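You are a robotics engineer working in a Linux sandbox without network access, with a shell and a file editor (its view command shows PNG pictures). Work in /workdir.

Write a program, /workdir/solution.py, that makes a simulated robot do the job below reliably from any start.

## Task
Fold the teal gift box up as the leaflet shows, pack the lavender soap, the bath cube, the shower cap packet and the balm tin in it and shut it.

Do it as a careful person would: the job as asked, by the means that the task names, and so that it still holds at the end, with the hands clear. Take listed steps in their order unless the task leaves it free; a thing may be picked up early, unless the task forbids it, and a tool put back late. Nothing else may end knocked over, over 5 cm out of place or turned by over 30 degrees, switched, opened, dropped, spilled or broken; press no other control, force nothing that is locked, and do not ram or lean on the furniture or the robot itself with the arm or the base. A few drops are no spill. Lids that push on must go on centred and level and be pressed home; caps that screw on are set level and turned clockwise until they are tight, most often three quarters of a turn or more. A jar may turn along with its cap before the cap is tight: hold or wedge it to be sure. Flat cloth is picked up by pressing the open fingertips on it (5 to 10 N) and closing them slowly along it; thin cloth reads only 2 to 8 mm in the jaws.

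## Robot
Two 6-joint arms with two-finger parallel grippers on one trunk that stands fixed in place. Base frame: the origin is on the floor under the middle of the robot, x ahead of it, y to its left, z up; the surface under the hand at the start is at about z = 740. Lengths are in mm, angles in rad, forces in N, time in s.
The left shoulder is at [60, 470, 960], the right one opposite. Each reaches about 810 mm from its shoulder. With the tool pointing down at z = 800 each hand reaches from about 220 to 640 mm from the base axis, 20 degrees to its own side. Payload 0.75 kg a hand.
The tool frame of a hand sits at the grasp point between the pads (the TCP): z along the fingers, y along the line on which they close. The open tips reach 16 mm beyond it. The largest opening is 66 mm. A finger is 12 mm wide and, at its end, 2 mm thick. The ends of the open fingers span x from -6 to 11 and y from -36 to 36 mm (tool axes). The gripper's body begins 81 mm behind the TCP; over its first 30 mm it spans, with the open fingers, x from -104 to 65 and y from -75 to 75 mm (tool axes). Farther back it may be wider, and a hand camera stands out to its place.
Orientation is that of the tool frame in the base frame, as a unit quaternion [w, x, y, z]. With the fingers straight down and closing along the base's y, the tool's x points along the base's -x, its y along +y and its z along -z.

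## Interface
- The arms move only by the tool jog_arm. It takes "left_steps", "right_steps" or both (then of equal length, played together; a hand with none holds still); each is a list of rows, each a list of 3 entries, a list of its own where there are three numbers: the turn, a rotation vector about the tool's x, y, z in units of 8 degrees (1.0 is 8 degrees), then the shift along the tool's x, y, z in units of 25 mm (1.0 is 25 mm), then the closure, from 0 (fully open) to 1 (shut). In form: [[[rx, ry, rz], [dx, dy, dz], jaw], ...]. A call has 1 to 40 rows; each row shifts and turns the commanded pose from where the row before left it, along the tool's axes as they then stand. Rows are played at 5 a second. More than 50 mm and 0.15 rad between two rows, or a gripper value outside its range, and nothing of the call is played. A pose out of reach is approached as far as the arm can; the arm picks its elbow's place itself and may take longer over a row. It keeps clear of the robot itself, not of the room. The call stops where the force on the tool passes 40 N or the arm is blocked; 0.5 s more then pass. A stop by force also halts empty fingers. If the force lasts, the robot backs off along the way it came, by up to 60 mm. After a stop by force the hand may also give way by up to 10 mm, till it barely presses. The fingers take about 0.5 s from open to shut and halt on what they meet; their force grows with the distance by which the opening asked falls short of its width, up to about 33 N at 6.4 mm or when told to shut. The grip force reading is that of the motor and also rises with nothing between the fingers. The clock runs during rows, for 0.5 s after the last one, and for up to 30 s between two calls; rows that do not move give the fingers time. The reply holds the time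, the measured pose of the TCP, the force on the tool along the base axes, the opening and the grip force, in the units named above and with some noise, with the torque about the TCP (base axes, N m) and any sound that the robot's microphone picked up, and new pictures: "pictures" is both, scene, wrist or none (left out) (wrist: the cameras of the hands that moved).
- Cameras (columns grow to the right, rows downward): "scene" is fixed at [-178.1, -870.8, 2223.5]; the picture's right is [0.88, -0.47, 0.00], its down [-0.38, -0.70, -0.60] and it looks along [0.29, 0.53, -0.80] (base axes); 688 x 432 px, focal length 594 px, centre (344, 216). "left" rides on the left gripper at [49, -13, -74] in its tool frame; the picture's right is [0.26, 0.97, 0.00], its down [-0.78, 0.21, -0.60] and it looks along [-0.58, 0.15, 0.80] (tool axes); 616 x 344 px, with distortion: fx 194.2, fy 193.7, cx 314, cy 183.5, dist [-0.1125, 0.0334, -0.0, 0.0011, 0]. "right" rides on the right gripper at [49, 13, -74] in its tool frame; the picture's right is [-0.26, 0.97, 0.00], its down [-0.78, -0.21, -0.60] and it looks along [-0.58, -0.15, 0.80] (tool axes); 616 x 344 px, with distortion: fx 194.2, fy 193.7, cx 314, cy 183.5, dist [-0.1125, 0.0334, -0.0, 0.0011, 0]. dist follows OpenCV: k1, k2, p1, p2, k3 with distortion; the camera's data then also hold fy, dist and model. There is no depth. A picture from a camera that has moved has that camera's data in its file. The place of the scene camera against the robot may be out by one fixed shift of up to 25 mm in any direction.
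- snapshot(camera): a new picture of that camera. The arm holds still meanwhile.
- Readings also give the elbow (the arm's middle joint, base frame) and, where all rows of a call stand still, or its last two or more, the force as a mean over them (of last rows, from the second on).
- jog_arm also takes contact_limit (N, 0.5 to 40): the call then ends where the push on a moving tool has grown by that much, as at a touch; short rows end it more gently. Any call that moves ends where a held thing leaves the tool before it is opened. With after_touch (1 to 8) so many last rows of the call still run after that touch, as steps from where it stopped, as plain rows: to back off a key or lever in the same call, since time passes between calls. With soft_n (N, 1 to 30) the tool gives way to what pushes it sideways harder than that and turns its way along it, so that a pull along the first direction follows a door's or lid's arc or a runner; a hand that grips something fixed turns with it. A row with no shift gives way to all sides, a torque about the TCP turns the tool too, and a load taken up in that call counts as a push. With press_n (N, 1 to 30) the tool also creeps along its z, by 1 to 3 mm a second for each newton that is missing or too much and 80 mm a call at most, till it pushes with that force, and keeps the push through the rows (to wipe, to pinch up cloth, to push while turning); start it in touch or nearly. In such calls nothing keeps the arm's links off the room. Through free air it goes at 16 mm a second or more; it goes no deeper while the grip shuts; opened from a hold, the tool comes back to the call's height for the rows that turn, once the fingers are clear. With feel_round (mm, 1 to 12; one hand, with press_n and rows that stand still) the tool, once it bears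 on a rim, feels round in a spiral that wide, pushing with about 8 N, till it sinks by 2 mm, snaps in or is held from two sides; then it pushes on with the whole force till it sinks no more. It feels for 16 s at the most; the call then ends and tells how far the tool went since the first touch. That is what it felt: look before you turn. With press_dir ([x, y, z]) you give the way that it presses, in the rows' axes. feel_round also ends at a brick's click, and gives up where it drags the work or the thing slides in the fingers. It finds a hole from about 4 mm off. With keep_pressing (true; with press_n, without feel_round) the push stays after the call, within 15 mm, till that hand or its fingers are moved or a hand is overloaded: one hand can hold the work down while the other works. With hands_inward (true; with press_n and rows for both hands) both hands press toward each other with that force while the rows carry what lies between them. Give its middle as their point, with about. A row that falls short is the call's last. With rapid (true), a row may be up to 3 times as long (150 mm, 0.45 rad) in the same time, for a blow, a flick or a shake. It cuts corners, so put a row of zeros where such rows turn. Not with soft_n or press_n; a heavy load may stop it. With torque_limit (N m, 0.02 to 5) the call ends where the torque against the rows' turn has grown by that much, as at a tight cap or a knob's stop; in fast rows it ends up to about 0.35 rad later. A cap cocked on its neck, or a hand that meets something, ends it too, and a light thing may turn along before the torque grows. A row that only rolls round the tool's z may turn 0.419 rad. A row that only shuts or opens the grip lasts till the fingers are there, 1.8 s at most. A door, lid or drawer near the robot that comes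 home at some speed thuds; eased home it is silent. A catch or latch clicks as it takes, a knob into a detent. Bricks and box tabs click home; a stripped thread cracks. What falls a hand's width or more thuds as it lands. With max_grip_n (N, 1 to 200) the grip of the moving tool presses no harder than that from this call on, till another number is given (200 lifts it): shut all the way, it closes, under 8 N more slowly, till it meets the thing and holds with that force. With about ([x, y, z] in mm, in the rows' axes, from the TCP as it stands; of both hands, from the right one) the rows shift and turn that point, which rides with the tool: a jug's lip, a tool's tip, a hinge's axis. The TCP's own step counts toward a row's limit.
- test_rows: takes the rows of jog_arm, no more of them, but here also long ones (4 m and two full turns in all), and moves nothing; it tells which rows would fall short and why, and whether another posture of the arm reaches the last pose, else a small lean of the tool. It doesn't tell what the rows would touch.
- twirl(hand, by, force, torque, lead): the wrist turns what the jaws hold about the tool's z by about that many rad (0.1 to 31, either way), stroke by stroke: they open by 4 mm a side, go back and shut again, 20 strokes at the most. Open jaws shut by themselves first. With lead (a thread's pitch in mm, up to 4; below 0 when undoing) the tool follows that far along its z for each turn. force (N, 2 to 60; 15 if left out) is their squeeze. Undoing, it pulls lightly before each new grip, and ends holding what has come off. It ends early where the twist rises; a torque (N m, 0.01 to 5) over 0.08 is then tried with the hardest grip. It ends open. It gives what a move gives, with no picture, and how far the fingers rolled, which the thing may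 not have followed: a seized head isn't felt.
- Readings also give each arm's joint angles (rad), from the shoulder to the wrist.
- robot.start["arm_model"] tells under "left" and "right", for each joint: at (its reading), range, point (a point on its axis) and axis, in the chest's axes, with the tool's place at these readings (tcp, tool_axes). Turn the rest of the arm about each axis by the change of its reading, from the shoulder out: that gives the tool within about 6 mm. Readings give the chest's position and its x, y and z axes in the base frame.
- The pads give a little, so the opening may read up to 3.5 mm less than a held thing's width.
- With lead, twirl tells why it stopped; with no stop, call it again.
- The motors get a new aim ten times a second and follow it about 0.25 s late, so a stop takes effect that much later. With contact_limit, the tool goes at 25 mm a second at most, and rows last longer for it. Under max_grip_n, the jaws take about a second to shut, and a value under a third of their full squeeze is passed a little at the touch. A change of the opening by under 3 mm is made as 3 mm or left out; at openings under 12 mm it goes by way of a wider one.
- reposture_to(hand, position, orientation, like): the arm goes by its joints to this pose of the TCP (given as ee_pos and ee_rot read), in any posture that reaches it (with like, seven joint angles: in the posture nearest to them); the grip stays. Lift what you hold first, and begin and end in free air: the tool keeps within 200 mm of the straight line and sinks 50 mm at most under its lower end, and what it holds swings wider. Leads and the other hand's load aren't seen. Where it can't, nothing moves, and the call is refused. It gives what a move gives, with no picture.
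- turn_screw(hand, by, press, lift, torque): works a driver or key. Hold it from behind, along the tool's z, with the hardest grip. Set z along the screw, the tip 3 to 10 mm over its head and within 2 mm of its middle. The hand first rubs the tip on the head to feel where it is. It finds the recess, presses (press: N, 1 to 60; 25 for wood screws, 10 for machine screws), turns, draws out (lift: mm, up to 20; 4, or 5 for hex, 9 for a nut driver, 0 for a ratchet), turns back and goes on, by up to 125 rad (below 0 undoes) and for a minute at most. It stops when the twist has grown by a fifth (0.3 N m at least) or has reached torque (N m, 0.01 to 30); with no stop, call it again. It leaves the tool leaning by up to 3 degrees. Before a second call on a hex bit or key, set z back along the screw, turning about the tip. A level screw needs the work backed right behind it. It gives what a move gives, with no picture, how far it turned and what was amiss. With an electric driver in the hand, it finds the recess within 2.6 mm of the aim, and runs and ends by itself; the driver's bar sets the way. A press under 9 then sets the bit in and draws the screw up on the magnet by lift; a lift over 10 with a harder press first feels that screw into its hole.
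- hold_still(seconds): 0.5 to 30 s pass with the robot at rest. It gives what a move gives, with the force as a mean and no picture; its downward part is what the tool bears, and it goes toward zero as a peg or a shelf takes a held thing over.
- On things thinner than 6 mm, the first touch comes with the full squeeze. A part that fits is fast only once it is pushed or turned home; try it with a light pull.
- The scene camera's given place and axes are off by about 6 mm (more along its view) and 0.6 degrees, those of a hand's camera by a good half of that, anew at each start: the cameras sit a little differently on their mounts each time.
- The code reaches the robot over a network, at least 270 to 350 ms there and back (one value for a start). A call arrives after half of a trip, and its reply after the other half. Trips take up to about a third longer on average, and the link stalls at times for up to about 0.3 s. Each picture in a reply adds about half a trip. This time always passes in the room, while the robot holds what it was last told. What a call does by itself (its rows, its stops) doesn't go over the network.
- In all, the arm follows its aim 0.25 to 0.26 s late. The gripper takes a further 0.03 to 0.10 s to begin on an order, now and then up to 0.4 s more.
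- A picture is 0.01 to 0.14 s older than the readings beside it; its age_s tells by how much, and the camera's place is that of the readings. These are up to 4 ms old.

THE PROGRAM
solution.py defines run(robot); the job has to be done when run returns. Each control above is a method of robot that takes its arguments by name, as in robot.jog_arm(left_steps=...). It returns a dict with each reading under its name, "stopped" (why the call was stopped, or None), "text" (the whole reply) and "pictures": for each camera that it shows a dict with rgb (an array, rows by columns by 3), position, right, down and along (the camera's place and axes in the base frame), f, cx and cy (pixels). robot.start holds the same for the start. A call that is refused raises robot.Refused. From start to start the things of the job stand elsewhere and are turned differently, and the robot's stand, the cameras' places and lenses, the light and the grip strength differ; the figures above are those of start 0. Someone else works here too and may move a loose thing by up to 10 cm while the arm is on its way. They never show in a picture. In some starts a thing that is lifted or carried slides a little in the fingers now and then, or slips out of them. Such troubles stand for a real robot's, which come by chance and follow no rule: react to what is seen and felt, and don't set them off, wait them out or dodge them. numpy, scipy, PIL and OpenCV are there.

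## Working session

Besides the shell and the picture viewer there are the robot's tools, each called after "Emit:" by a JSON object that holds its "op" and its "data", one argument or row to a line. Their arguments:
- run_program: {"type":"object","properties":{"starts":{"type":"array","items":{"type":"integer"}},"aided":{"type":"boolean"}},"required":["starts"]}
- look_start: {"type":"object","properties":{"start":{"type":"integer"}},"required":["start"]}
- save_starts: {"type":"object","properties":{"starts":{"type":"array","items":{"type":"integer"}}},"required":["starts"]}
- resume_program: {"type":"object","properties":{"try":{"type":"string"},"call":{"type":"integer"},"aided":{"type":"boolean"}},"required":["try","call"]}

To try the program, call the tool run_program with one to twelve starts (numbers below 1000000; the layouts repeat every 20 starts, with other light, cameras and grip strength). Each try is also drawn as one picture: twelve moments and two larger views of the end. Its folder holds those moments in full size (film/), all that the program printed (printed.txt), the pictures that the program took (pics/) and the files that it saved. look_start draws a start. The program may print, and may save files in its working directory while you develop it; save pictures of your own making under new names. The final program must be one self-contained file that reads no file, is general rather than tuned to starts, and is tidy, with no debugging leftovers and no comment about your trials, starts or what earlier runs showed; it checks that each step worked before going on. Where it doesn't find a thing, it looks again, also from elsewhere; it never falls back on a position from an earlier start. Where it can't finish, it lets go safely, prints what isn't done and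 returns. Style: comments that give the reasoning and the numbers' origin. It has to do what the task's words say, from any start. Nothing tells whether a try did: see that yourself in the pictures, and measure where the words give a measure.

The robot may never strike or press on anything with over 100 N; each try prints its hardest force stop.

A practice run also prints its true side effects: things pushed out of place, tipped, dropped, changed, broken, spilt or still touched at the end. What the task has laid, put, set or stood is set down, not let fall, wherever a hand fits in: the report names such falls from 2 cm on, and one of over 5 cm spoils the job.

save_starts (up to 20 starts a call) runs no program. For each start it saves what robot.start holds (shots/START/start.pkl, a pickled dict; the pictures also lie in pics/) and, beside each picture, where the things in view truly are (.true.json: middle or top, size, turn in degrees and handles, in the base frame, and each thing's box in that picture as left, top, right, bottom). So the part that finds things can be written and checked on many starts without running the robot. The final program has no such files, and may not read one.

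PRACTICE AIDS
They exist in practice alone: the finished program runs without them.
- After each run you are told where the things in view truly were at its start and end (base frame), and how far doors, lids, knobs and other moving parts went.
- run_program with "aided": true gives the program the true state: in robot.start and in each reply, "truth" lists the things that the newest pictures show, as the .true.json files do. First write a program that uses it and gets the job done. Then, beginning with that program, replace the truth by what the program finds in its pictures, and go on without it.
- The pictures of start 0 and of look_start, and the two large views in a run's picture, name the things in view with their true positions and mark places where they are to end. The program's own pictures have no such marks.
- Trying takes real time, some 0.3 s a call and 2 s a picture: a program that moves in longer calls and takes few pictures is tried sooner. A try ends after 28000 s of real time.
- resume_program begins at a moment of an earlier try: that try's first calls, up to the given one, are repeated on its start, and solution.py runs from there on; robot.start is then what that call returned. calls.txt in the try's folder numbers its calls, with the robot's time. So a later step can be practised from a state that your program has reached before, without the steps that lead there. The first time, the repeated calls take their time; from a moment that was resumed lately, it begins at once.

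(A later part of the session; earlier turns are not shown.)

```bash
cd /workdir && cat src/45_items.py src/50_calib.py src/60_eyes.py
```

```text
# --------------------------------------------------------------------------
# The things to pack.  Each has a colour of its own; sizes were measured.
# --------------------------------------------------------------------------
ITEMS = {   # length, width, height; hue and its spread (degrees); least saturation
    'lavender soap': ((62, 42, 22), 265, 30, 0.25),
    'bath cube': ((34, 34, 24), 24, 12, 0.45),
    'balm tin': ((40, 40, 20), 346, 26, 0.2),
    'shower cap packet': ((58, 40, 18), 217, 15, 0.35),
}
COMPASS = np.array([Rz(a)[:2, 0] for a in rad(np.arange(0, 360, 15))])


class Item:
    """`pose` is the middle of the underside, with x along the length."""

    def __init__(self, name, pose, size=None):
        self.name, self.pose = name, pose
        self.size = np.array(ITEMS[name][0] if size is None else size, float)
        square = self.size[0] == self.size[1]
        self.ways = 12 if square and 'tin' in name else 4 if square else 2       # turns that look alike
        ring = COMPASS if self.ways == 12 else np.array([(1, 1), (-1, 1), (-1, -1), (1, -1)])
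        self.corners = np.array([(x / 2, y / 2, z) for x, y in ring for z in (0, 1)]) * self.size
        self.block = np.c_[self.corners.min(0), self.corners.max(0)].reshape(1, 6)

    @property
    def place(self):
        return self.pose[:3, 3]

    def points(self):
        return apply(self.pose, self.corners)


def spot_item(view, name, ground):
    """The item as one picture shows it, and how ill its outline fits (mm).

    `ground` gives the height of what lies at a place."""
    size, hue, spread, saturation = ITEMS[name]
    h, s, v = cv2.split(view.hsv)
    mask = np.uint8((np.abs((h - hue + 180) % 360 - 180) < spread) & (s > saturation) & (s * v > 15))
    mask = cv2.medianBlur(mask, 3)
    # A white band across the label cuts the colour in two.
    count, labels = cv2.connectedComponents(cv2.dilate(mask, np.ones((3, 3) if view.name == 'scene' else (11, 11))))
    found = []
    for label in range(1, count):
        hull = cv2.convexHull(np.float32(np.argwhere((labels == label) & (mask > 0))[:, ::-1]))[:, 0]
        ray, eye = view.ray((hull.min(0) + hull.max(0)) / 2), view.pose[:3, 3]
        if len(hull) < 4 or ray[2] > -0.2:
            continue
        place = eye + ray * (TABLE_Z + size[2] / 2 - eye[2]) / ray[2]
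        item = Item(name, frame(None, (*place[:2], ground(place))))
        share = cv2.contourArea(hull) / cv2.contourArea(cv2.convexHull(np.float32(view.project(item.points())[0])))
        # The table reaches about so far; other furniture has things of these colours too.
        if 0.2 < share < 2 and 150 < place[0] < 820 and abs(place[1]) < 660:
            found.append(fit_item(view, item, hull))
    return min(found, key=lambda f: f[1], default=(None, np.inf))


def fit_item(view, item, hull):
    """Match how far the outline reaches in each direction of the picture, lying flat or on a long side."""
    extent = hull @ COMPASS.T
    beyond = hull[extent.argmax(0)] + 4 * COMPASS
    clear = view.sample(view.dark, beyond, 1.0) < 0.5      # neither the robot nor the picture's border cuts it off
    pixel = np.linalg.norm(item.place - view.pose[:3, 3]) / view.f[0]
    length, width, height = item.size
    fits = []
    for size, handicap in (((length, width, height), 0), ((length, height, width), 1)):
        shape = Item(item.name, None, size)

        def placed(x):
            return item.pose @ frame(Rz(x[2] / 30), (x[0], x[1], 0))

        def errors(x):
            miss = (view.project(apply(placed(x), shape.corners))[0] @ COMPASS.T).max(0) - extent.max(0) - x[3]
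            return np.r_[np.where(clear, miss, np.minimum(miss, 0) + miss / 10) * pixel, x[3] * 2 * pixel]

        for yaw in np.arange(0, 2 * np.pi / shape.ways, np.pi / 4):
            fit = least_squares(errors, [0, 0, yaw * 30, 0], loss='soft_l1', max_nfev=15)
            misfit = np.abs(fit.fun).mean() + handicap + 4 * (1 - clear.mean()) ** 2
            fits.append((Item(item.name, placed(fit.x), size), misfit))
    return min(fits, key=lambda f: f[1])

# --------------------------------------------------------------------------
# Calibration.  The flat blank is a large target of known shape, so a few
# pictures of it give each arm's joint offsets and each camera's true mount.
# --------------------------------------------------------------------------
def rest_pose(hand):
    """Up and to the arm's own side, out of the other arm's way."""
    side = np.sign(SHOULDER[hand][1])
    return frame(Rz(-side * rad(35)) @ DOWN, (290, side * 330, 960))


def calibration_poses(hand, target, count, rng):
    """Poses above the table that show `target` and tell most about the twelve unknowns of an arm."""
    side = np.sign(SHOULDER[hand][1])
    options = []
    while len(options) < 150:
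        p = np.array([rng.uniform(310, 470), side * rng.uniform(-20, 260), rng.uniform(840, 900)])
        fingers = unit(target + np.r_[rng.uniform(-90, 90, 2), 0] - p)
        spin = rng.uniform(-np.pi, np.pi)
        T = frame(tool_axes(fingers, (np.cos(spin), np.sin(spin), 0)), p)
        q = ik(hand, T, USUAL_WRIST)
        if fingers[2] < -0.68 and in_range(q, 0.2) and q[4] > 0.35 and abs(q[3]) < 1.3 and abs(q[5]) < 2:
            J = np.array([untwist(inv(T) @ fk(hand, q + d)) for d in np.eye(6) / 1000]).T
            options.append((q[5], T, np.hstack([J, np.eye(6)]) / np.array([2, 2, 2, 0.5, 0.5, 0.5])[:, None]))
    known = np.diag(1 / np.r_[[60.0] * 6, [6.0] * 3, [4.0] * 3] ** 2)
    chosen = []
    for _ in range(count):
        best = max(range(len(options)), key=lambda i: np.linalg.slogdet(known + options[i][2].T @ options[i][2])[1])
        chosen.append(options.pop(best))
        known = known + chosen[-1][2].T @ chosen[-1][2]
    return [T for _, T, _ in sorted(chosen, key=lambda c: c[0])]


def camera_pose(hand, q, mount, errors):
    """Where a hand's camera truly is, given the arm's errors: of the joints, of its base and of the camera's mount."""
    return errors[1] @ fk(hand, q + errors[0]) @ mount @ errors[2]


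def solve_calibration(shots, blank):
    """The errors of both arms and the blank's pose, from (hand, joints, mount, camera in box frame, weight)."""
    # Spreads (mrad, mm) as stated for the robot: some degrees a joint; about 0.3 degrees and 4 mm a mount.
    spread = np.r_[np.tile(np.repeat([60.0, 60, 4, 2, 5, 4], 3), 2), 100, 50, 50]

    def unpack(x):
        arms = {h: (e[:6] / 1000, frame(None, SHOULDER[h]) @ twist(e[6:12]) @ frame(None, -SHOULDER[h]), twist(e[12:]))
                for h, e in zip(HANDS, x[:36].reshape(2, 18))}
        return arms, on_table(blank[0, 3] + x[37], blank[1, 3] + x[38], yaw_of(blank) + x[36] / 1000)

    def errors(x):
        arms, pose = unpack(x)
        return [root @ untwist(inv(pose @ seen) @ camera_pose(h, q, mount, arms[h])) for h, q, mount, seen, root in shots]

    fit = least_squares(lambda x: np.concatenate(errors(x) + [x / spread]), np.zeros(len(spread)), x_scale=spread,
                        loss='soft_l1', f_scale=2)
    return (*unpack(fit.x), np.array([np.linalg.norm(e) for e in errors(fit.x)]))


def weight_root(hessian):
    """Whitening for a camera pose: the picture's own doubt (1 px) plus that of the readings (1 mrad, 0.3 mm)."""
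    cov = np.linalg.inv(hessian + 1e-6 * np.eye(6)) + np.diag([1, 1, 1, 0.3, 0.3, 0.3]) ** 2
    return np.linalg.cholesky(np.linalg.inv(cov)).T


def fit_calibration(views, mounts, blank):
    """The errors of each arm, and the blank's pose, from close views of it.

    The second round starts from the first one's result, and so brings in views that were too far off before."""
    found = dict.fromkeys(HANDS, (np.zeros(6), np.eye(4), np.eye(4)))
    for rough in (True, False):
        shots = []
        for view in views:
            view.pose = camera_pose(view.name, view.q, mounts[view.name], found[view.name])
            start = find_blank([view], blank) if rough else blank
            seen, hessian = locate_camera(view, Box(start), (35, 25, 15, 8, 4, 3) if rough else (15, 8, 4, 3))
            if hessian is not None:
                shots.append((view.name, view.q, mounts[view.name], inv(start) @ seen, weight_root(hessian)))
        while True:
            if min(sum(shot[0] == hand for shot in shots) for hand in HANDS) < (2 if rough else 5):
                raise Failed('the pictures of the blank do not agree')
            found, pose, misfit = solve_calibration(shots, blank)
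            if misfit.max() < 5:
                break
            del shots[misfit.argmax()]
        blank = pose
    return found, blank


# --------------------------------------------------------------------------
# Getting about and looking
# --------------------------------------------------------------------------
UP = np.array([0, 0, 1.0])
TRAVEL_Z = TABLE_Z + 95     # fingertips pass over standing walls at this height
LEAFLET_X = 600             # the leaflet stands behind the work, from about here on


def leaning(lean, toward):
    """Fingers down, with the wrist leaning `lean` degrees toward the side that the camera is on."""
    return tool_axes(-UP * np.cos(rad(lean)) - np.asarray(toward) * np.sin(rad(lean)), toward)


def joint_room(arm, poses):
    """Least distance (rad) of the joints from their limits along a course.

    The shoulder counts fourfold: near full reach it needs little angle for much way."""
    q, room = USUAL_WRIST, np.inf
    for T in poses:
        q = arm.joints(T, q)
        if q is None:
            return -np.inf
        room = min(room, (q - Q_LOW).min(), ((Q_HIGH - q) * (1, 4, 1, 1, 1, 1)).min())
    return room


class Station(Rig):
    """The robot together with what it knows about its cameras and the things on the table."""

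    def __init__(self, robot):
        super().__init__(robot)
        self.scene_pose, self.box, self.items = None, None, {}
        self.rng = np.random.default_rng(0)
        self.mounts = {h: inv(fk(h, self.arms[h].q)) @ View(h, self.picture(h)).given for h in HANDS}

    def other(self, arm):
        return self.arms[HANDS[arm.name == 'left']]

    # -- moving in free air ---------------------------------------------------
    def obstacles(self, but=None):
        points = [apply(item.pose, block_points(item.block)) for name, item in self.items.items() if name != but]
        return np.vstack(points + [carried(self.box.frames(), RIM_PANEL, RIM_POINT) if self.box else UP * TABLE_Z])

    def ground(self, place):
        """Height of the table, or of the card that lies on it, at a place."""
        hits = panel_hits(self.box.frames(), np.r_[place[:2], TABLE_Z + 300], -UP[None])[0]
        return min(TABLE_Z + 300 + CARD / 2 - hits[np.isfinite(hits)], default=TABLE_Z)

    def room(self, arm, T, opening, obstacles):
        """Gap between a hand at T and whatever is nearest to it."""
        if joint_room(arm, [T]) < 0.01:
            return -np.inf
        other = self.other(arm)
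        return min(clearance(T, opening, obstacles), gap_between_hands(T, opening, other.goal, other.opening),
                   gap_to_forearm(T, other.name, other.goal), gap_to_forearm(other.goal, arm.name, T))

    def drawn_back(self, T):
        """The pose at travel height from which the hand comes down to T: back along its lean, away from the other hand."""
        slant = np.clip(T[1, 2] / min(T[2, 2], -0.01), -0.7, 0.7)
        return shifted(T, np.array([0, slant, 1]) * max(0, TRAVEL_Z - apply(T, TIP)[2]))

    def rise(self, path):
        if path.end[2].any():
            path.to(push=0, rows=2).by(UP * 6, rows=2)
        return path.to(self.drawn_back(path.end[0]), speed=100)

    def route(self, arm, T, opening):
        """Up, across at a height that clears everything, and down to T.  Returns the path and the least gap on the way across."""
        obstacles, best, most = self.obstacles(), None, -np.inf
        for extra in (0, 35, 70, 110):
            path = self.rise(Path(arm)).by(UP * extra, 120)
            first, above = len(path.steps), shifted(self.drawn_back(T), UP * extra)
            if joint_room(arm, [path.end[0]]) < 0 or joint_room(arm, [above]) < 0:
                break
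            path.swing(above, opening)
            room = min(self.room(arm, pose, width, obstacles) for pose, width, _ in path.steps[first:])
            if room > most + 1:
                best, most = path.to(self.drawn_back(T), 120).to(T, 90), room
            if room > 12:
                break
        return best, most

    def go_over(self, arm, T, opening):
        """A free hand comes to rest within 2 mm or so; far more than that means that the aim has strayed."""
        for _ in range(2):
            if not arm.aim_known:
                self.play(self.rise(Path(arm)))
                self.regain_aim(arm)
            path, _ = self.route(arm, T, opening)
            if path is None:
                raise Failed('the %s hand cannot reach %s' % (arm.name, T[:3, 3].round()))
            self.play(path, learn=True)
            if apart(arm.pose, T)[0] < 6:
                return
            arm.aim_known = False

    def park(self, *arms):
        for arm in arms:
            if apart(arm.goal, rest_pose(arm.name))[0] > 5:
                self.go_over(arm, rest_pose(arm.name), OPEN)
                self.regain_aim(arm)

    # -- pictures ---------------------------------------------------------------
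    def picture(self, camera):
        return self.robot.snapshot(camera=camera)['pictures'][camera]

    def look(self, *cameras):
        """New pictures, with the cameras where they truly are."""
        views = [View(name, self.picture(name)) for name in cameras]
        for view in views:
            if view.name != 'scene':
                arm = self.arms[view.name]
                view.q = ik(arm.name, view.given @ inv(self.mounts[arm.name]), arm.q)
                view.pose = camera_pose(arm.name, view.q, self.mounts[arm.name], (arm.offset, arm.base, arm.mount))
            elif self.scene_pose is not None:
                view.pose = self.scene_pose
        return views

    def calibrate(self):
        """Find the blank and, on it, the errors of the arms and cameras."""
        arms = self.arms.values()
        for arm in arms:
            self.regain_aim(arm)
        self.play(*[Path(arm).swing(rest_pose(arm.name), OPEN) for arm in arms])
        (before, *others), views = self.look('scene', *HANDS), []
        middle = apply(find_blank([before] + others), (0, 60, 0))
        for arm in arms:
            for T in calibration_poses(arm.name, middle, 7, self.rng):
                self.play(Path(arm).swing(T), learn=True)
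                views += self.look(arm.name)
            self.play(Path(arm).swing(rest_pose(arm.name)), learn=True)
        after, = self.look('scene')
        found, blank = fit_calibration(views, self.mounts, find_blank([after] + views))
        before.pose = locate_camera(after, Box(blank), (20, 12, 6, 3, 3))[0]
        if apart(track_box([before], Box(blank), {}).pose, blank)[0] > 5:
            raise Failed('the blank was moved while it was measured')
        self.box, self.scene_pose = Box(blank), before.pose
        for arm in arms:
            arm.offset, arm.base, arm.mount = found[arm.name]
            arm.goal = arm.pose

    def about(self, name, doubt):
        angle = self.box.angles[name]
        return angle - doubt, angle, angle + doubt

    def vantage(self, arm, view, what, used):
        """A new pose for the hand, with the way there free, from which its camera tells most about a crease or the place."""
        panel = 'floor' if what in PLACE else what
        middle = apply(self.box.frames()[panel], np.r_[PANELS[panel][3].mean(0), 0])
        boxes = [self.box] if what in PLACE else [self.box.but({what: a}) for a in self.about(what, 6)]
        mount, obstacles, options = self.mounts[arm.name] @ arm.mount, self.obstacles(), []
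        for lean, distance, toward in product((8, 35), (180, 240), COMPASS[::3]):
            R = leaning(lean, np.r_[toward, 0])
            sight = R @ unit(TIP + (18, 0, 0) - mount[:3, 3])       # just over the fingertips
            T = frame(R, middle - sight * distance - R @ mount[:3, 3])
            if joint_room(arm, [T]) > 0.4 and all(apart(T, U)[0] > 50 for U in used) and self.room(arm, T, OPEN, obstacles) > 25 \
                    and apply(T, block_points(gripper_blocks(OPEN)))[:, 0].max() < LEAFLET_X:
                options.append((min(telling(view, box, what, T @ mount) for box in boxes), T))
        options.sort(key=lambda option: -option[0])
        return next((T for merit, T in options[:5] if merit > 0.5 and self.route(arm, T, OPEN)[1] > 8), None)

    def see(self, arm, loose=None):
        """Bring the model of the box up to date; `loose` is as for track_box.

        While the pictures leave something unconfirmed, the hand looks again from where that shows best."""
        loose, guess = loose or {}, self.box
        needs = {name: 2.0 for name, (low, _, high) in loose.items() if high - low > 20} | dict.fromkeys(PLACE, 5.0)
        views, used = self.look('scene', arm.name), [arm.goal]
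        for looks_left in (3, 2, 1, 0):
            self.box = track_box(views, guess, loose)
            met = {what: sum(telling(view, self.box, what) for view in views[1:]) / need for what, need in needs.items()}
            poses = (self.vantage(arm, views[-1], what, used) for what in sorted(met, key=met.get) if looks_left and met[what] < 1)
            T = next((T for T in poses if T is not None), None)
            if T is None:
                return views
            self.go_over(arm, T, OPEN)
            views, used = views + self.look(arm.name), used + [T]

    def search(self):
        """Pictures of the table: from where the cameras are, then from more and more other places."""
        yield from self.look('scene', *HANDS)
        for x, y, lean in ((380, 380, 28), (330, 420, 3), (400, 130, 10), (480, 250, 25)):
            for arm in self.arms.values():
                self.go_over(arm, frame(leaning(lean, (-1, 0, 0)), (x, y * arm.side, 940)), OPEN)
                yield from self.look(arm.name)
                if y < 200:
                    self.park(arm)

    def find(self, *names):
        missing = list(names)
        for view in self.search() if missing else ():
            for name in missing[:]:
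                item, misfit = spot_item(view, name, self.ground)
                if misfit < 3.5:
                    self.items[name] = item
                    missing.remove(name)
            if not missing:
                return
        if missing:
            raise Failed('the %s is nowhere to be seen' % missing[0])
```

```bash
cd /workdir && cat src/70_fold.py
```

```text
# --------------------------------------------------------------------------
# Ways to work the card.  It springs back, so a panel that is to stand square
# has to be folded far over and held there.
# --------------------------------------------------------------------------
KEPT, DWELL = 0.59, 12.0    # share of a fold that this card keeps, once it has been held for so many seconds
PRESS = 20.0                # N on the tip that holds the card; it must not slide under a pinch of half that
LEVEL = -deg(CARD / OPEN)   # roll of a hand with one tip on the card and one on the table
WIDTHS = {'side': 52, 'flap': 44.4, 'top': 56}      # from the crease to the free edge


def pinched_at(tips, fingers, camera_side):
    """The pose, in the flat blank's frame, of a hand that has the card between its tips."""
    R = tool_axes(fingers, camera_side)
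    return frame(R, np.r_[tips, CARD / 2] - R @ TIP)


class Crease:
    """A crease that lies on the table, and the poses of a hand that works across it at `place` along it."""

    def __init__(self, box, name, arm, place, lean):
        _, point, axis, _ = PANELS[name]
        self.width = WIDTHS[name.rstrip('+-')]
        along = np.abs(axis)
        R = box.pose[:3, :3]
        self.hinge = apply(box.pose, point * (1 - along) + along * place)
        self.axis, self.out = R @ axis, R @ np.cross(UP, axis)
        self.axes = leaning(lean, self.axis * np.sign(self.axis @ (SHOULDER[arm.name] - self.hinge)))

    def radial(self, angle):
        return self.out * np.cos(rad(angle)) + UP * np.sin(rad(angle))

    def foot(self, inset):
        """The place on the card, `inset` behind the crease, where the inner fingertip stands."""
        return self.hinge - self.out * inset + UP * CARD / 2

    def pinch(self, inset, roll, width):
        """The hand rolled the way the panel folds; its 2 mm thick tip then stands on its outer corner."""
        return tips_at(rotm(self.axis * rad(roll)) @ self.axes, self.foot(inset) + UP * 1.8 * np.sin(rad(roll)),
                       self.out, width)

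    def pushing(self, angle, gap=0.0):
        """The open hand upright, its outer finger 13 mm over the panel's edge and `gap` off it."""
        tip = self.hinge + self.radial(angle) * self.width - self.radial(max(angle, 90)) * 13
        tip += self.radial(max(angle, 90) - 90) * (CARD / 2 + gap)
        tip[2] = max(tip[2], TABLE_Z + 3)
        return tips_at(self.axes, tip, -self.out, OPEN)

    def across(self, T):
        return T[:3, 1] * np.sign(T[:3, 1] @ self.out)

    def roll_of(self, T):
        return deg(np.arcsin(self.across(T)[2]))


class Folder(Station):
    def take_sides(self):
        """One hand works the box's front and the other its lid, whichever way round the blank lies."""
        lid_left = self.box.pose[1, 1] > 0
        self.front, self.back = (self.arms[h] for h in (HANDS[::-1] if lid_left else HANDS))
        self.near = -1 if lid_left else 1       # sign of the box's x on the robot's side

    def named(self, part, near):
        return part + ('+' if (self.near > 0) == near else '-')

    @property
    def backward(self):
        return self.box.pose[:3, 1]

    def pinch_move(self, path, force):
        """A panel that flips over feels to the robot like a thing lost from the grip; that is no reason to stop."""
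        try:
            self.play(path, max_grip_n=force)
        except Stopped:
            if 'left the tool' not in (self.reply['stopped'] or ''):
                raise
            self.play(Path(self.other(path.arm)).wait(1))       # the other hand presses again

    # -- holding and sliding the blank ------------------------------------------
    def press_on(self, arm, T, opening, press):
        self.go_over(arm, shifted(T, UP * 6), opening)
        self.play(Path(arm).to(T, rows=2).to(push=-UP * press, rows=3))

    def hold(self, arm, x, y, lean=40, press=14.0, opening=OPEN):
        """Both fingertips on the card at (x, y) of the box; the hand leans to its own side."""
        R = leaning(lean, self.backward * (1 if arm is self.back else -1))
        self.press_on(arm, tips_at(R, apply(self.box.pose, (x, y, CARD))), opening, press)

    def hold_floor(self, arm):
        """In the tray, with the gripper's long rail along it and the wrist clear of the rising lid."""
        self.press_on(arm, self.at_end(-1, -5, CARD, 72, 0), 0, 14)

    def hold_wall(self, arm):
        """Grip the finished front wall near the robot's end, leaning out of the lid's way."""
        T = self.box.pose @ tips_at(leaning(42, (self.near, 0, 0)), (54 * self.near, -77, 37))
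        self.go_over(arm, shifted(T, UP * 35), 30)
        self.play(Path(arm).to(T).to(opening=0, rows=5).to(push=-UP * 5, rows=2), max_grip_n=12)

    def drag(self, goal):
        """Slide the blank under both hands.  They are told of the table's friction, about 0.4 of their push.

        The tips grip little better than the table, so they stand far apart, and the one it turns about presses lightly."""
        start = self.box.pose
        aside = np.clip(apply(start, (0, 245, 0))[0] - 340, -60, 0) * self.near      # off the robot's own platform
        places = {self.front: (0, -115), self.back: (aside, 245)}
        ways = [np.linalg.norm(apply(goal, (*place, 0)) - apply(start, (*place, 0))) for place in places.values()]
        n, paths = int(max(ways) / 8) + 2, []
        self.park(*places)
        for (arm, place), way in zip(places.items(), ways):
            press = 3 + 8 * (way / max(ways)) ** 2
            self.hold(arm, *place, 20, press)
            path = Path(arm)
            for u in np.arange(1, n + 1) / n:
                T = blend(start, goal, u) @ inv(start) @ arm.goal
                path.to(T, push=press * (0.4 * unit(T[:3, 3] - path.end[0][:3, 3]) - UP), rows=1)
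            paths.append(self.rise(path.to(push=-press * UP, rows=1)))
        self.play(*paths)
        self.box = self.box.but(pose=goal)

    def bring(self, x, y, within=12):
        """The box square to the robot, `y` toward the hand that works its front: both hands reach little past the middle."""
        goal = on_table(x, y * self.front.side, np.pi if self.near > 0 else 0)
        for _ in range(5):
            distance, angle = apart(self.box.pose, goal)
            if distance < within and angle < rad(within / 3):
                return
            self.drag(goal)
            self.see(self.front)
        raise Failed('the blank would not slide')

    # -- creases that lie on the table --------------------------------------------
    def lift_from_flat(self, arm, c, bias):
        """Pinch between the panel's edge and a tip pressed on the card behind the crease, and roll the hand.

        The 2 mm edge is only met if both tips stand firm, so the roll is set by its reading first."""
        inset, roll = OPEN - 5 - c.width, LEVEL - 0.5
        self.go_over(arm, shifted(c.pinch(inset, roll, OPEN), UP * 6), OPEN)
        self.settle(arm)
        self.play(Path(arm).to(c.pinch(inset, roll, OPEN), rows=2).to(push=-PRESS * UP, rows=3))
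        for _ in range(2):
            miss = LEVEL + bias - c.roll_of(arm.pose)
            if abs(miss) > 0.3:
                roll = np.clip(roll + 1.3 * miss, LEVEL - 3, LEVEL + 3)
                self.play(Path(arm).to(c.pinch(inset, roll, OPEN), rows=1))
        span = inset + c.width
        self.pinch_move(Path(arm).to(c.pinch(inset, roll, span), opening=span - 8, rows=3), 7)
        if arm.width > span - 6:
            span = arm.width
            path = Path(arm).to(c.pinch(inset, 9, span), 50, span - 10, push=-PRESS * UP, at=c.foot(inset))
            self.pinch_move(path.to(c.pinch(inset, 36, span - 4), 100, span - 16), 7)
        # Open with the inner tip in its place, and lift the fingers off before the hand rolls back.
        T = shifted(arm.goal, c.across(arm.goal) * (OPEN - arm.width) / 2)
        path = Path(arm).to(T, opening=OPEN, rows=int((OPEN - arm.width) / 15) + 2).to(push=0, rows=2)
        path.by(UP * 5, rows=1).by(UP * 22 - c.out * 8, speed=100)
        self.play(path.to(shifted(c.pinch(25, 0, OPEN), UP * (TRAVEL_Z - TABLE_Z)), speed=150), max_grip_n=200)

    def sweep(self, arm, c, angle, peak):
        """Carry a panel whose edge is off the table on to `peak`, with one finger that follows the edge's arc."""
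        self.go_over(arm, c.pushing(angle, 9), OPEN)
        path = Path(arm)
        for a in np.linspace(angle, peak, int((peak - angle) / 9) + 2):
            # The crease resists with about 2 N at the edge, and the soft arm has to be told so.
            path.to(c.pushing(a), push=c.radial(max(a, 90) + 90) * (1 + a / 90), speed=45)
        self.play(path)
        self.wait(DWELL)
        path = Path(arm)
        for a in np.linspace(peak, 100, 5):
            path.to(c.pushing(a, 1), push=0, speed=80)
        self.play(self.rise(path.to(c.pushing(90, 20), speed=80)))

    # -- panels that stand clear of the table ---------------------------------------
    def course(self, panel, grasp, *states):
        """Poses of a hand that has `grasp` on a panel while the creases go from state to state."""
        poses, last = [], {**self.box.angles, **states[0]}
        for state in states:
            new = {**last, **state}
            for u in np.linspace(0, 1, int(sum(abs(new[n] - last[n]) for n in new) / 8) + 2)[1:]:
                poses.append(self.box.but({n: last[n] + (new[n] - last[n]) * u for n in new}).frames()[panel] @ grasp)
            last = new
        return poses

    def bend(self, arm, name, grasp, peak, rest, opening=44, run_in=35):
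        """Take a panel by its faces, turn the hand till the creases are at `peak`, and let go where they come to `rest`."""
        there = self.course(name, grasp, {}, peak)
        self.go_over(arm, shifted(there[0], -there[0][:3, 2] * run_in), opening)
        self.play(Path(arm).to(there[0]).to(opening=0, rows=3), max_grip_n=200)
        self.play(Path(arm).through(there, 140))
        self.wait(DWELL)
        path = Path(arm).through(self.course(name, grasp, peak, rest), 140).to(opening=34, rows=3)
        self.play(path.by(-path.end[0][:3, 2] * 50, speed=80))

    def twist_ear(self, arm, name, peak):
        """The hand leans so that its wrist is on the crease's axis and need not travel."""
        s, end = (1 if name[-1] == '+' else -1), (1 if name[4] == 'b' else -1)
        grasps = [pinched_at((s * 131, end * 112), (-s, end * 0.15, 0), (0, flip, 0)) for flip in (1, -1)]
        grasp = max(grasps, key=lambda g: joint_room(arm, self.course(name, g, {}, {name: peak})))
        self.bend(arm, name, grasp, {name: peak}, {name: KEPT * peak}, opening=34)

    def squeeze(self, arm, name):
        """One finger lies behind the lid; the other carries a half-folded wing over and presses it flat."""
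        _, point, axis, _ = PANELS[name]
        hinge, out = np.array([point[0], 245, point[2]]), np.cross(UP, axis)
        lid, R = self.box.frames()['lid'], tool_axes((-0.1 * out[0], -1, 0), out)

        def at(angle, gap=0.0):
            """The upper finger meets the wing 35 mm from its crease."""
            high, slack = 35 * np.sin(rad(angle)) + 1, np.interp(angle, (90, 140), (12, 2))
            tips = hinge + out * (35 * np.cos(rad(angle)) + 2 + gap) + UP * (high - slack) / 2
            return lid @ frame(R, tips - R @ TIP), high + slack

        angle = self.box.angles[name]
        T, width = at(angle, 20)
        self.go_over(arm, shifted(T, -T[:3, 2] * 40), width)
        self.settle(arm, within=2)
        path = Path(arm).to(T)
        for a in np.linspace(angle, 145, 12):
            T, width = at(a)
            path.to(T, 40, width, push=-lid[:3, :3] @ out * 3 * np.clip((a - angle) / 50, 0, 1))
        self.pinch_move(path, 200)
        self.pinch_move(Path(arm).to(at(180)[0], opening=0, push=0, rows=4), 200)
        self.wait(DWELL)
        path = Path(arm)
        for a in np.linspace(160, 90, 6):
            T, width = at(a)
            path.to(T, 40, width, push=0)
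        self.play(path.to(at(90, 12)[0]).by(-T[:3, 2] * 110, 90))       # out beyond the flap's end

    # -- the end walls ----------------------------------------------------------------
    def at_end(self, end, y, z, slope, width, x=0.0, slant=0.0):
        """The hand from the front (end -1) or the back (1), `slope` degrees down, its lower fingertip at (y, z) of the box."""
        R = tool_axes((slant, -end * np.cos(rad(slope)), -np.sin(rad(slope))), (self.near, 0, 0))
        return self.box.pose @ tips_at(R, (x, y, z), (0, -end, 1), width)

    def raise_wall(self, arm, last, peak, dwell):
        """Slip a finger under the raised edge of the `last` panel and carry all up to the floor's crease along."""
        end = 1 if last == 'flap' else -1
        _, y, z = apply(inv(self.box.pose) @ self.box.frames()[last], (0, end * np.abs(PANELS[last][3][:, 1]).max(), 0))
        radius, angle = np.hypot(abs(y) - 79.5, z), deg(np.arctan2(z, abs(y) - 79.5))

        def at(a, r):
            return self.at_end(end, end * (79.5 + r * np.cos(rad(a))), r * np.sin(rad(a)), 40, OPEN)

        self.go_over(arm, self.at_end(end, y + end * 10, max(z - 22, 3), 40, OPEN), OPEN)
        path = Path(arm).to(self.at_end(end, y - end * 13, max(z - 18, 3), 40, OPEN), speed=40)
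        for a in np.linspace(angle + 2, peak, 16):
            # The crease resists with about 140 N mm.
            push = self.box.pose[:3, :3] @ (0, -end * np.sin(rad(a)), np.cos(rad(a))) * 140 / radius
            path.to(at(a, radius - np.interp(a, (0, 40, 90), (15, 20, 22))), push=push, speed=60)
        self.play(path)
        self.wait(dwell)
        path = Path(arm).to(push=0, rows=1).through([at(a, radius - 22) for a in np.linspace(peak, 30, 6)], 80)
        self.play(path.to(at(30, radius + 25), speed=80))

    def nutcracker(self, front, top, inner):
        """Pose and opening with the upper tip on the inner wall's outside and the lower one on the front wall's.

        The free edge must stay beyond the upper tip: on the pad it would stick."""
        frames = Box(np.eye(4), {'front': front, 'top': top, 'inner': inner}).frames()
        upper = apply(frames['inner'], (0, -172, 0))
        slope = max(front + (top + inner) / 2 - 90, 30)
        closing = np.array([0, np.sin(rad(slope)), np.cos(rad(slope))])
        normal = frames['front'][:3, 2]
        width = (upper - apply(frames['front'], (0, -100, 0))) @ normal / (closing @ normal)
        width = np.interp(front, (45, 58), (46, width))
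        return self.at_end(-1, *(upper - closing * width)[1:], slope, width, -66 * self.near, 0.21 * self.near), width

    def roll_front(self, arm):
        """Push the front wall upright with the lower finger and roll the inner wall over with the upper one.

        The inner wall stays high until the front stands, or it would drag the ears in."""
        state = np.minimum([self.box.angles[n] for n in ('front', 'top', 'inner')], (50, 6, 86))
        T, width = self.nutcracker(*state)
        self.go_over(arm, shifted(T, -self.backward * 25), width)
        path = Path(arm).to(T)
        for goal in ((58, 6, 86), (72, 6, 80), (91, 6, 74), (90, 8, 105), (89, 15, 135), (89, 55, 125)):
            for now in np.linspace(state, goal, 6)[1:]:
                T, width = self.nutcracker(*now)
                path.to(T, 50, width - 1)
            state = goal
            if goal[0] > 80:
                self.pinch_move(path, 15)
                path = Path(arm)
        self.pinch_move(Path(arm).to(opening=0, rows=3), 200)

    def press_tabs(self, clamp, arm):
        """The narrow top only folds flat, and drives the tabs home, under the level side of a finger.  Tells if they clicked."""
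        self.play(self.rise(Path(arm)))
        wall = apply(inv(self.box.pose) @ clamp.pose, TIP)[1]
        at = apply(self.box.pose, (42 * self.near, wall + 1, 55.5))

        def lying(lean):
            R = self.box.pose[:3, :3] @ tool_axes((0, -np.sin(rad(lean)), -np.cos(rad(lean))), (0.14 * self.near, 0, -1))
            return frame(R, at - R @ (11.5, 0, 0))

        T, self.heard = lying(78), ''
        self.play(Path(arm).swing(shifted(T, self.backward * 60 + UP * 75), 10)
                  .to(shifted(T, self.backward * 10 + UP * 45), 90).to(shifted(T, UP * 10)), learn=True)
        self.play(Path(arm).to(T, push=-UP * 8, at=at, rows=2))
        self.pinch_move(Path(clamp).wait(2), 6)
        for lean, force in ((78, 16), (78, 22), (81, 24), (84, 26)):
            if 'click' not in self.heard:
                self.play(Path(arm).to(lying(lean), push=-UP * force, at=at, rows=3))
        self.play(Path(clamp).to(opening=24 if 'click' in self.heard else 60, rows=2), max_grip_n=200)
        self.play(self.rise(Path(clamp)))
        self.play(Path(arm).to(push=0, rows=4).by(UP * 40).by(self.backward * 60 + UP * 35, 90))
        return 'click' in self.heard

    # -- the lid --------------------------------------------------------------------------
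    def behind_lid(self, back, lid):
        """Pose with the shut fingers' tips on the lid's outside: near its end while it is low, then halfway down."""
        total = back + lid
        along = np.interp(total, (45, 110), (272, 220))
        R = leaning(np.interp(total, (10, 60, 140), (54, 75, 65)), self.backward)
        return tips_at(R, apply(self.box.but({'back': back, 'lid': lid}).frames()['lid'], (0, along, 0)))

    def push_lid(self, arm, peak):
        """The back wall comes up till the ears stop it; only then does the lid's own crease fold."""
        back, lid = max(self.box.angles['back'] - 9, 4), self.box.angles['lid']
        self.go_over(arm, shifted(self.behind_lid(back, lid), self.backward * 40), 0)
        path = Path(arm).through([self.behind_lid(b, lid) for b in np.linspace(back, 90, 12)], 70)
        self.play(path.through([self.behind_lid(90, a) for a in np.linspace(lid, peak, 8)], 50))

    def at_corner(self, lid, flap):
        """Pose and opening with the upper tip on the lid and the lower one on the flap, till that one has to leave the wall room."""
        def on(panel, y, lid):
            return apply(Box(np.eye(4), {'back': 90, 'lid': lid, 'flap': flap}).frames()[panel], (0, y, 0))[1:]

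        upper, lower = on('lid', 262, lid), on('flap', 310, min(lid, 76))
        lower += (np.array([-79, 55]) - lower) * np.clip((lid - 76) / 14, 0, 1)
        width = np.linalg.norm(upper - lower)
        return self.at_end(-1, *lower, deg(np.arctan2(*(upper - lower))), width), width

    def tuck_in(self, arm, stop):
        """One hand takes the lid's corner and bends the flap in as it goes down; the other backs the box up.

        The flap's edge only passes inside the front wall from 99 degrees on."""
        lid, flap = np.clip(self.box.angles['lid'] + 6, 40, 58), min(self.box.angles['flap'], 90)
        T, width = self.at_corner(lid, flap - 5)
        self.go_over(arm, shifted(T, UP * 45 - self.backward * 50), width)
        self.play(Path(arm).to(shifted(T, UP * 40)).to(T, 30))
        behind = tips_at(leaning(45, self.backward), apply(self.box.pose, (0, 82, 38)))
        self.play(Path(stop).by(self.backward * 95).to(shifted(behind, self.backward * 25)).to(behind, 30))
        path = Path(arm)
        for a, f in ((60, flap + 10), (68, 110), (76, 110), (83, 110), (90, 110)):
            T, width = self.at_corner(a, f)
            path.to(T, 25, width, push=-UP)
        self.pinch_move(path, 200)
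        self.play(Path(arm).to(push=-UP * 8, rows=3))
        self.wait(DWELL)
        self.play(self.rise(Path(arm)), self.rise(Path(stop)))
```

```bash
cd /workdir && cat src/75_pack.py src/80_main.py src/90_run.py
```

```text
# --------------------------------------------------------------------------
# Picking and placing
# --------------------------------------------------------------------------
GRIP = 18.0     # N: ample for a few dozen grams, and no harm to a packet


class Packer(Folder):
    def plan_move(self, item, goals):
        """The hand on the item's side, a grasp across its width with as little lean as will reach, and one of the goals.

        Returns the hand, the grasp in the item's frame, and the item's poses before and after."""
        obstacles, gap = self.obstacles(but=item.name), item.size[1] + 10
        for arm in sorted(self.arms.values(), key=lambda a: -a.side * item.place[1]):
            for lean in rad((0, 12, 22, 32, 42)):
                options = []
                for turn, camera, goal in product(np.arange(item.ways) * 2 * np.pi / item.ways, (1, -1), goals):
                    start = item.pose @ frame(Rz(turn))
                    grasp = tips_at(tool_axes((np.sin(lean), 0, -np.cos(lean)), (camera, 0, 0)), (0, 0, 4))
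                    course = [shifted(blend(start, goal, u), UP * 70 * (0 < u < 1)) @ grasp for u in np.linspace(0, 1, 8)]
                    if joint_room(arm, course) > 0.1:
                        room = min(clearance(T @ grasp, gap, obstacles) for T in (start, goal))
                        cost = apart(arm.goal, start @ grasp)[1] + apart(start, goal)[1] / 2 - min(room, 8) / 3
                        if room > -2:
                            options.append((cost, arm, grasp, start, goal))
                if options:
                    return min(options, key=lambda option: option[0])[1:]
        raise Failed('the %s lies where no hand can take it' % item.name)

    def hover(self, name, goals):
        """Go over the item until it is seen to be still there: someone may have moved it meanwhile."""
        for _ in range(6):
            if name not in self.items:
                self.find(name)
            item = self.items.pop(name)
            arm, grasp, start, _ = self.plan_move(item, goals)
            self.park(self.other(arm))
            T = start @ grasp
            self.go_over(arm, shifted(T, -T[:3, 2] * 85), OPEN)
            seen, misfit = spot_item(*self.look(arm.name), name, self.ground)
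            if misfit < 6:
                self.items[name] = seen
                again, grasp, start, goal = self.plan_move(seen, goals)
                distance, angle = apart(T, start @ grasp)
                if again is arm and misfit < 2.5 and distance < 20 and angle < 0.6:
                    return arm, seen, grasp, start, goal
        raise Failed('the %s would not show clearly' % name)

    def low_course(self, arm, item, grasp, start, goal):
        """Poses of the hand that carry the item only as high as what it has to pass."""
        obstacles, poses, lifts = self.obstacles(but=item.name), [], []
        for u in np.linspace(0, 1, int(max(apart(start, goal)[0], 100 * apart(start, goal)[1]) / 14) + 2):
            poses.append(blend(start, goal, u))
            for lift in np.arange(15, 170, 5) + max(self.ground(poses[-1][:3, 3]) - poses[-1][2, 3], 0):
                T = shifted(poses[-1], UP * lift)
                if min(gap_to_blocks(apply(inv(T), obstacles), item.block), clearance(T @ grasp, item.size[1], obstacles)) > 13:
                    break
            lifts.append(lift)
        # No dips on the way, and up well ahead of an obstacle, since the arm trails its command.
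        lifts = np.minimum(np.maximum.accumulate(lifts), np.maximum.accumulate(lifts[::-1])[::-1])
        return [shifted(T, UP * lifts[max(k - 2, 0):k + 3].max()) @ grasp for k, T in enumerate(poses)]

    def move_item(self, name, goals):
        """Set the item down at one of the goals, and see where it then lies."""
        arm, item, grasp, start, goal = self.hover(name, goals)
        width, T = item.size[1], start @ grasp
        obstacles = self.obstacles(but=name)
        opening = max([w for w in (width + 22, width + 15) if clearance(T, w, obstacles) > 3] + [width + 10])
        self.play(Path(arm).to(shifted(T, -T[:3, 2] * 65), opening=opening).to(shifted(T, -T[:3, 2] * 30)), learn=True)
        self.settle(arm)
        self.play(Path(arm).to(T, 40).to(opening=0, rows=6), max_grip_n=GRIP)
        del self.items[name]
        try:
            if abs(arm.width + 1.5 - width) < 5:
                self.play(Path(arm).through(self.low_course(arm, item, grasp, start, goal), 80))
                self.settle(arm, within=2)
                self.play(Path(arm).to(shifted(goal, UP * 10) @ grasp, 50).to(shifted(goal, -UP) @ grasp, 20))
        except Failed:
            if arm.width > 12:      # still held: down with it where it is
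                self.play(Path(arm).by(UP * (self.ground(arm.pose[:3, 3]) + 5 - apply(arm.pose, TIP)[2]), 30, opening=0))
            raise
        finally:
            path = Path(arm).to(opening=min(max(arm.width, width) + 12, OPEN), rows=1).wait(2)
            self.play(path.by(-path.end[0][:3, 2] * 85, 70), max_grip_n=200)
        seen, misfit = spot_item(self.see(arm)[1], name, self.ground)
        if misfit < 3.5:
            self.items[name] = seen


# --------------------------------------------------------------------------
# The job.  Each stage does one thing toward its end and looks at the outcome;
# it is called until it finds that nothing is left to do.
# --------------------------------------------------------------------------
FRONT_PLACE, BACK_PLACE = (395, 55), (385, -15)     # where each hand reaches its end of the blank


class Job(Packer):
    def __init__(self, robot):
        super().__init__(robot)
        self.extra = dict.fromkeys(CREASES, 0.0)    # by how much farther a crease has to go than foreseen
        self.pinches = 0
        self.latched = self.shaken = False

    def get_ready(self):
        self.calibrate()
        self.take_sides()
        return True

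    def in_the_way(self, item):
        """On the blank, where it will lie, in the lane of the hands at its ends, or at the limit of reach."""
        x, y = item.place[0], item.place[1] * self.front.side
        reach = min(np.linalg.norm((item.place - S)[:2]) for S in SHOULDER.values())
        return self.ground(item.place) > TABLE_Z or (-410 < y < 315 and x < 615) or (-465 < y < 415 and 300 < x < 490) \
            or reach > 585

    def clear_table(self):
        self.find(*[name for name in ITEMS if name not in self.items])
        crowding = [item for item in self.items.values() if self.in_the_way(item)]
        if not crowding:
            return True
        item = max(crowding, key=lambda i: abs(i.place[1]))
        others = [other.place for other in self.items.values() if other is not item]
        spots = [np.array([x, y * np.sign(item.place[1]), TABLE_Z]) for x, y in ((540, 450), (410, 510), (310, 510), (520, 555))]
        free = [p for p in spots if all(np.linalg.norm(p - other) > 85 for other in others)]
        spot = min(free or spots, key=lambda p: np.linalg.norm(p - item.place))
        self.move_item(item.name, [frame(Rz(yaw), spot) for yaw in (0, np.pi)])

    def start_crease(self, arm, name, place=0, lean=0):
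        """Whether the pinch catches hangs on a fraction of a degree of roll, so each attempt has another."""
        moved = 'inner' if name == 'top' else name
        bias = (0.2, 0.6, -0.2)[self.pinches % 3] + max(self.box.angles[moved], 0) / 3
        self.lift_from_flat(arm, Crease(self.box, name, arm, place, lean), bias)
        self.see(arm, {moved: (0, 12, 40)})
        self.pinches = self.pinches + 1 if self.box.angles[moved] < 12 else 0

    def side_up(self, near):
        """Under 86 degrees a side's ears would stand proud of the front wall."""
        name, arm, lean = self.named('side', near), self.front, 0 if near else 8
        angle = self.box.angles[name]
        if angle > 86.5:
            return True
        if angle < 12:
            self.bring(415 if near else 385, 48, within=12)
            self.park(self.back)
            return self.start_crease(arm, name, -55, lean)
        if angle > 70:
            self.extra[name] += (89.5 - angle) / KEPT
        self.hold(self.back, (-40 if near else 45) * self.near, 62)
        self.sweep(arm, Crease(self.box, name, arm, -55, lean), angle, min(92 / KEPT + self.extra[name], 172))
        # So far over, the ears meet the end walls and bend back a little.
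        self.see(arm, {name: (angle - 5, 89, 104), 'ear_f' + name[-1]: (-45, -12, 3), 'ear_b' + name[-1]: (-45, -12, 3)})

    def ear_in(self, part, near):
        """The front ears have to fit between the two front walls; the back ones must let the back wall stand."""
        name, rest = self.named(part, near), 87 if part == 'ear_f' else 93
        angle = self.box.angles[name]
        if angle > rest - 4:
            return True
        if angle > 60:
            self.extra[name] += (rest - angle) / KEPT
        arm, holder, y = (self.front, self.back, 115) if part == 'ear_f' else (self.back, self.front, -115)
        self.bring(*((395, 50) if part == 'ear_f' else BACK_PLACE), within=15)
        if np.linalg.norm(apply(inv(self.box.pose) @ holder.goal, TIP) - (0, y, CARD)) > 15:
            self.park(arm)
            self.hold(holder, 0, y)
        self.twist_ear(arm, name, min(rest / KEPT + self.extra[name], 172))
        self.see(arm, {name: (angle - 10, rest, 108), 'side' + name[-1]: self.about('side' + name[-1], 6)})

    def front_up(self):
        arm, angles = self.front, self.box.angles
        if angles['front'] > 25:
            return True
        self.bring(390, 62)
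        if self.back.goal[2, 3] > TABLE_Z + 30:
            self.park(arm)
            self.hold(self.back, 0, 55, opening=16)
        if angles['inner'] + 2 * angles['front'] < 9:
            return self.start_crease(arm, 'top')
        self.raise_wall(arm, 'inner', 88, 1)
        self.see(arm, {'front': (0, 42, 60), 'inner': (0, 12, 40)})

    def inner_wall_in(self):
        """The inner wall is bent first: pushing on an unbroken crease would only lay the front wall over."""
        arm = self.front
        if self.latched:
            return True
        if self.box.angles['inner'] < 45:
            self.park(self.back)
            self.bend(arm, 'inner', pinched_at((0, -168), (-0.3 * self.near, 1, 0), (self.near, 0, 0)),
                      {'front': 20, 'top': 20, 'inner': 105}, {'front': 38, 'top': 8, 'inner': 58})
            self.see(arm, {'inner': (5, 66, 95), 'front': (10, 35, 55)})
            return False
        self.park(arm)
        self.hold(self.back, 0, 55, opening=16)
        self.roll_front(arm)
        if self.press_tabs(arm, self.back):
            self.box = self.box.but({'top': 87, 'inner': 93, **{self.named('ear_f', near): 90 for near in (False, True)}})
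            self.see(arm, {'front': (45, 89, 92)})
            self.latched = self.box.angles['front'] > 82
        else:
            self.see(arm, {'front': (30, 55, 92), 'top': (0, 35, 88), 'inner': (50, 80, 110)})

    def steady(self):
        """The front hand keeps the box in its place while the other works on the lid."""
        if self.front.goal[2, 3] > TABLE_Z + 30:
            self.park(self.back, self.front)
            self.hold_floor(self.front)

    def back_up(self):
        """Under the lid's weight the back wall sinks to about 38 degrees; the shut lid will hold it upright."""
        arm, angles = self.back, self.box.angles
        if angles['back'] > 24:
            return True
        self.steady()
        if angles['flap'] + 5 * angles['back'] < 12:
            return self.start_crease(arm, 'flap')
        self.raise_wall(arm, 'flap', 102, DWELL)
        self.see(arm, {'back': (0, 37, 60), 'lid': (-4, 2, 12), 'flap': (0, 20, 45)})

    def see_wing(self, name, likely):
        wing = (self.box.angles[name] - 10, likely, likely + 15)
        self.see(self.back, {name: wing, 'back': self.about('back', 10), 'lid': self.about('lid', 5), 'flap': (-5, 10, 35)})

    def wing_in(self, near):
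        """Past 95 degrees a wing goes down inside its side by itself."""
        name = self.named('wing', near)
        s, angle = 1 if name[-1] == '+' else -1, self.box.angles[name]
        if angle > 96:
            return True
        if not self.back_up():
            return False
        self.steady()
        if angle < 45:
            grasp = pinched_at((s * 124, 245), (-s * 0.1, -1, 0), (self.near, 0, 0))
            self.bend(self.back, name, grasp, {name: 112}, {name: 66}, run_in=110)
            self.see_wing(name, 66)
        else:
            self.squeeze(self.back, name)
            self.see_wing(name, 103)

    def bend_flap(self, peak, rest):
        self.steady()
        self.bend(self.back, 'flap', pinched_at((-25 * self.near, 308), (-0.3 * self.near, -1, 0), (self.near, 0, 0)), peak, rest)

    def flap_in(self):
        """The hand can turn 146 degrees, so the lid is lowered for it.  What spring the flap keeps will hold the lid shut."""
        if self.box.angles['flap'] > 70:
            return True
        self.bend_flap({'back': 10, 'lid': 0, 'flap': 136}, {'back': 25, 'lid': 0, 'flap': 80})
        self.see(self.back, {'flap': (0, 80, 95), 'back': (0, 17, 40), 'lid': self.about('lid', 5)})

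    def slot(self, item):
        """Two columns, a short item in front of a long one in each, clear of the flap's way, the ears and the wings.

        The box stands nearer to the front hand, so what comes from that side goes in the far column."""
        far = item.place[1] * self.front.side > 0
        y = 60 - item.size[0] / 2 if item.size[0] > 50 else -50 + item.size[0] / 2
        slots = [self.box.pose @ frame(None, (x * self.near, y, CARD)) for x in ((-36, 36) if far else (36, -36))]
        others = [other.pose for other in self.items.values() if other is not item]
        return next((T for T in slots if all(apart(T, other)[0] > 40 for other in others)), slots[0])

    def is_packed(self, item):
        x, y, _ = apply(inv(self.box.pose), item.points()).T
        return np.abs(x).max() < 78 and -60 < y.min() and y.max() < 72

    def pack(self):
        self.find(*[name for name in ITEMS if name not in self.items])
        left = [name for name in ITEMS if not self.is_packed(self.items[name])]
        if not left:
            return True
        self.move_item(left[0], [self.slot(self.items[left[0]]) @ frame(Rz(yaw)) for yaw in (np.pi / 2, -np.pi / 2)])

    def shut_lid(self):
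        angles = self.box.angles
        if angles['back'] + angles['lid'] > 175:
            return True
        self.park(self.back, self.front)
        self.hold_wall(self.front)
        self.push_lid(self.back, 52)
        self.box = self.box.but({'back': 90, 'lid': 48})
        path = Path(self.front).to(push=0, rows=2).to(opening=24, rows=2)
        self.play(path.by(-path.end[0][:3, 2] * 70).by(UP * 10 - self.backward * 80), max_grip_n=200)     # out under the flap
        self.see(self.front, {'lid': (20, 48, 70), 'back': (80, 90, 92), 'flap': self.about('flap', 25)})
        self.tuck_in(self.front, self.back)
        self.box = self.box.but({'back': 88, 'lid': 92, 'flap': 88})
        self.park(self.front, self.back)
        self.wait(DWELL)
        self.see(self.front, {'lid': (20, 91, 96), 'back': (35, 88, 91), 'flap': (0, 88, 100)})

    def stages(self):
        """What each stage is for, the stage, and the creases that it moves; the folds are in the leaflet's order."""
        yield 'the blank is not found', self.get_ready, []
        yield 'the table is not cleared for folding', self.clear_table, []
        both = (False, True)
        for near in both:
            yield 'the sides are not up', partial(self.side_up, near), [self.named('side', near)]
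        for part, near in product(('ear_f', 'ear_b'), both):
            yield 'the ears are not in', partial(self.ear_in, part, near), [self.named(part, near)]
        yield 'the front wall is not up', self.front_up, ['front', 'inner']
        yield 'the inner wall is not locked', self.inner_wall_in, ['front', 'inner']
        yield 'the back wall is not up', self.back_up, ['back', 'flap']
        for near in both:
            yield 'the wings are not in', partial(self.wing_in, near), [self.named('wing', near), 'back']
        yield 'the flap is not in', self.flap_in, ['flap', 'back']
        yield 'not everything is packed', self.pack, []
        yield 'the lid is not shut', self.shut_lid, ['lid', 'back']

    def let_go(self):
        """Open what grips, draw both hands off and park them."""
        for arm in self.arms.values():
            gripping = arm.width > arm.opening + 0.5 or not arm.aim_known
            path = Path(arm).to(push=0, opening=max(arm.width, 45) if gripping else None, rows=3)
            for move in (lambda: self.play(path.by(-path.end[0][:3, 2] * 30), max_grip_n=200), lambda: self.park(arm)):
                with suppress(Failed, self.robot.Refused):
                    move()

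    def finish(self, stage, creases):
        """Call a stage until it is done; after a mishap, start afresh from what the cameras show."""
        mishaps = 0
        for _ in range(25):
            try:
                if mishaps and self.box and self.shaken:
                    self.see(self.back if {'back', 'flap'} & set(creases) else self.front,
                             {n: (-15, self.box.angles[n], 105) for n in creases})
                self.shaken = False
                if stage():
                    return True
            except (Failed, self.robot.Refused) as mishap:
                print('Trying again:', mishap)
                mishaps, self.shaken = mishaps + 1, True
                if mishaps > 5:
                    break
                self.let_go()
        return False


def run(robot):
    job = Job(robot)
    for lack, stage, creases in job.stages():
        if not job.finish(stage, creases):
            print('Not done: %s, nor is what comes after it.' % lack)
            job.let_go()
            return
    job.park(job.front, job.back)
    print('The box is folded, packed and shut.')
```

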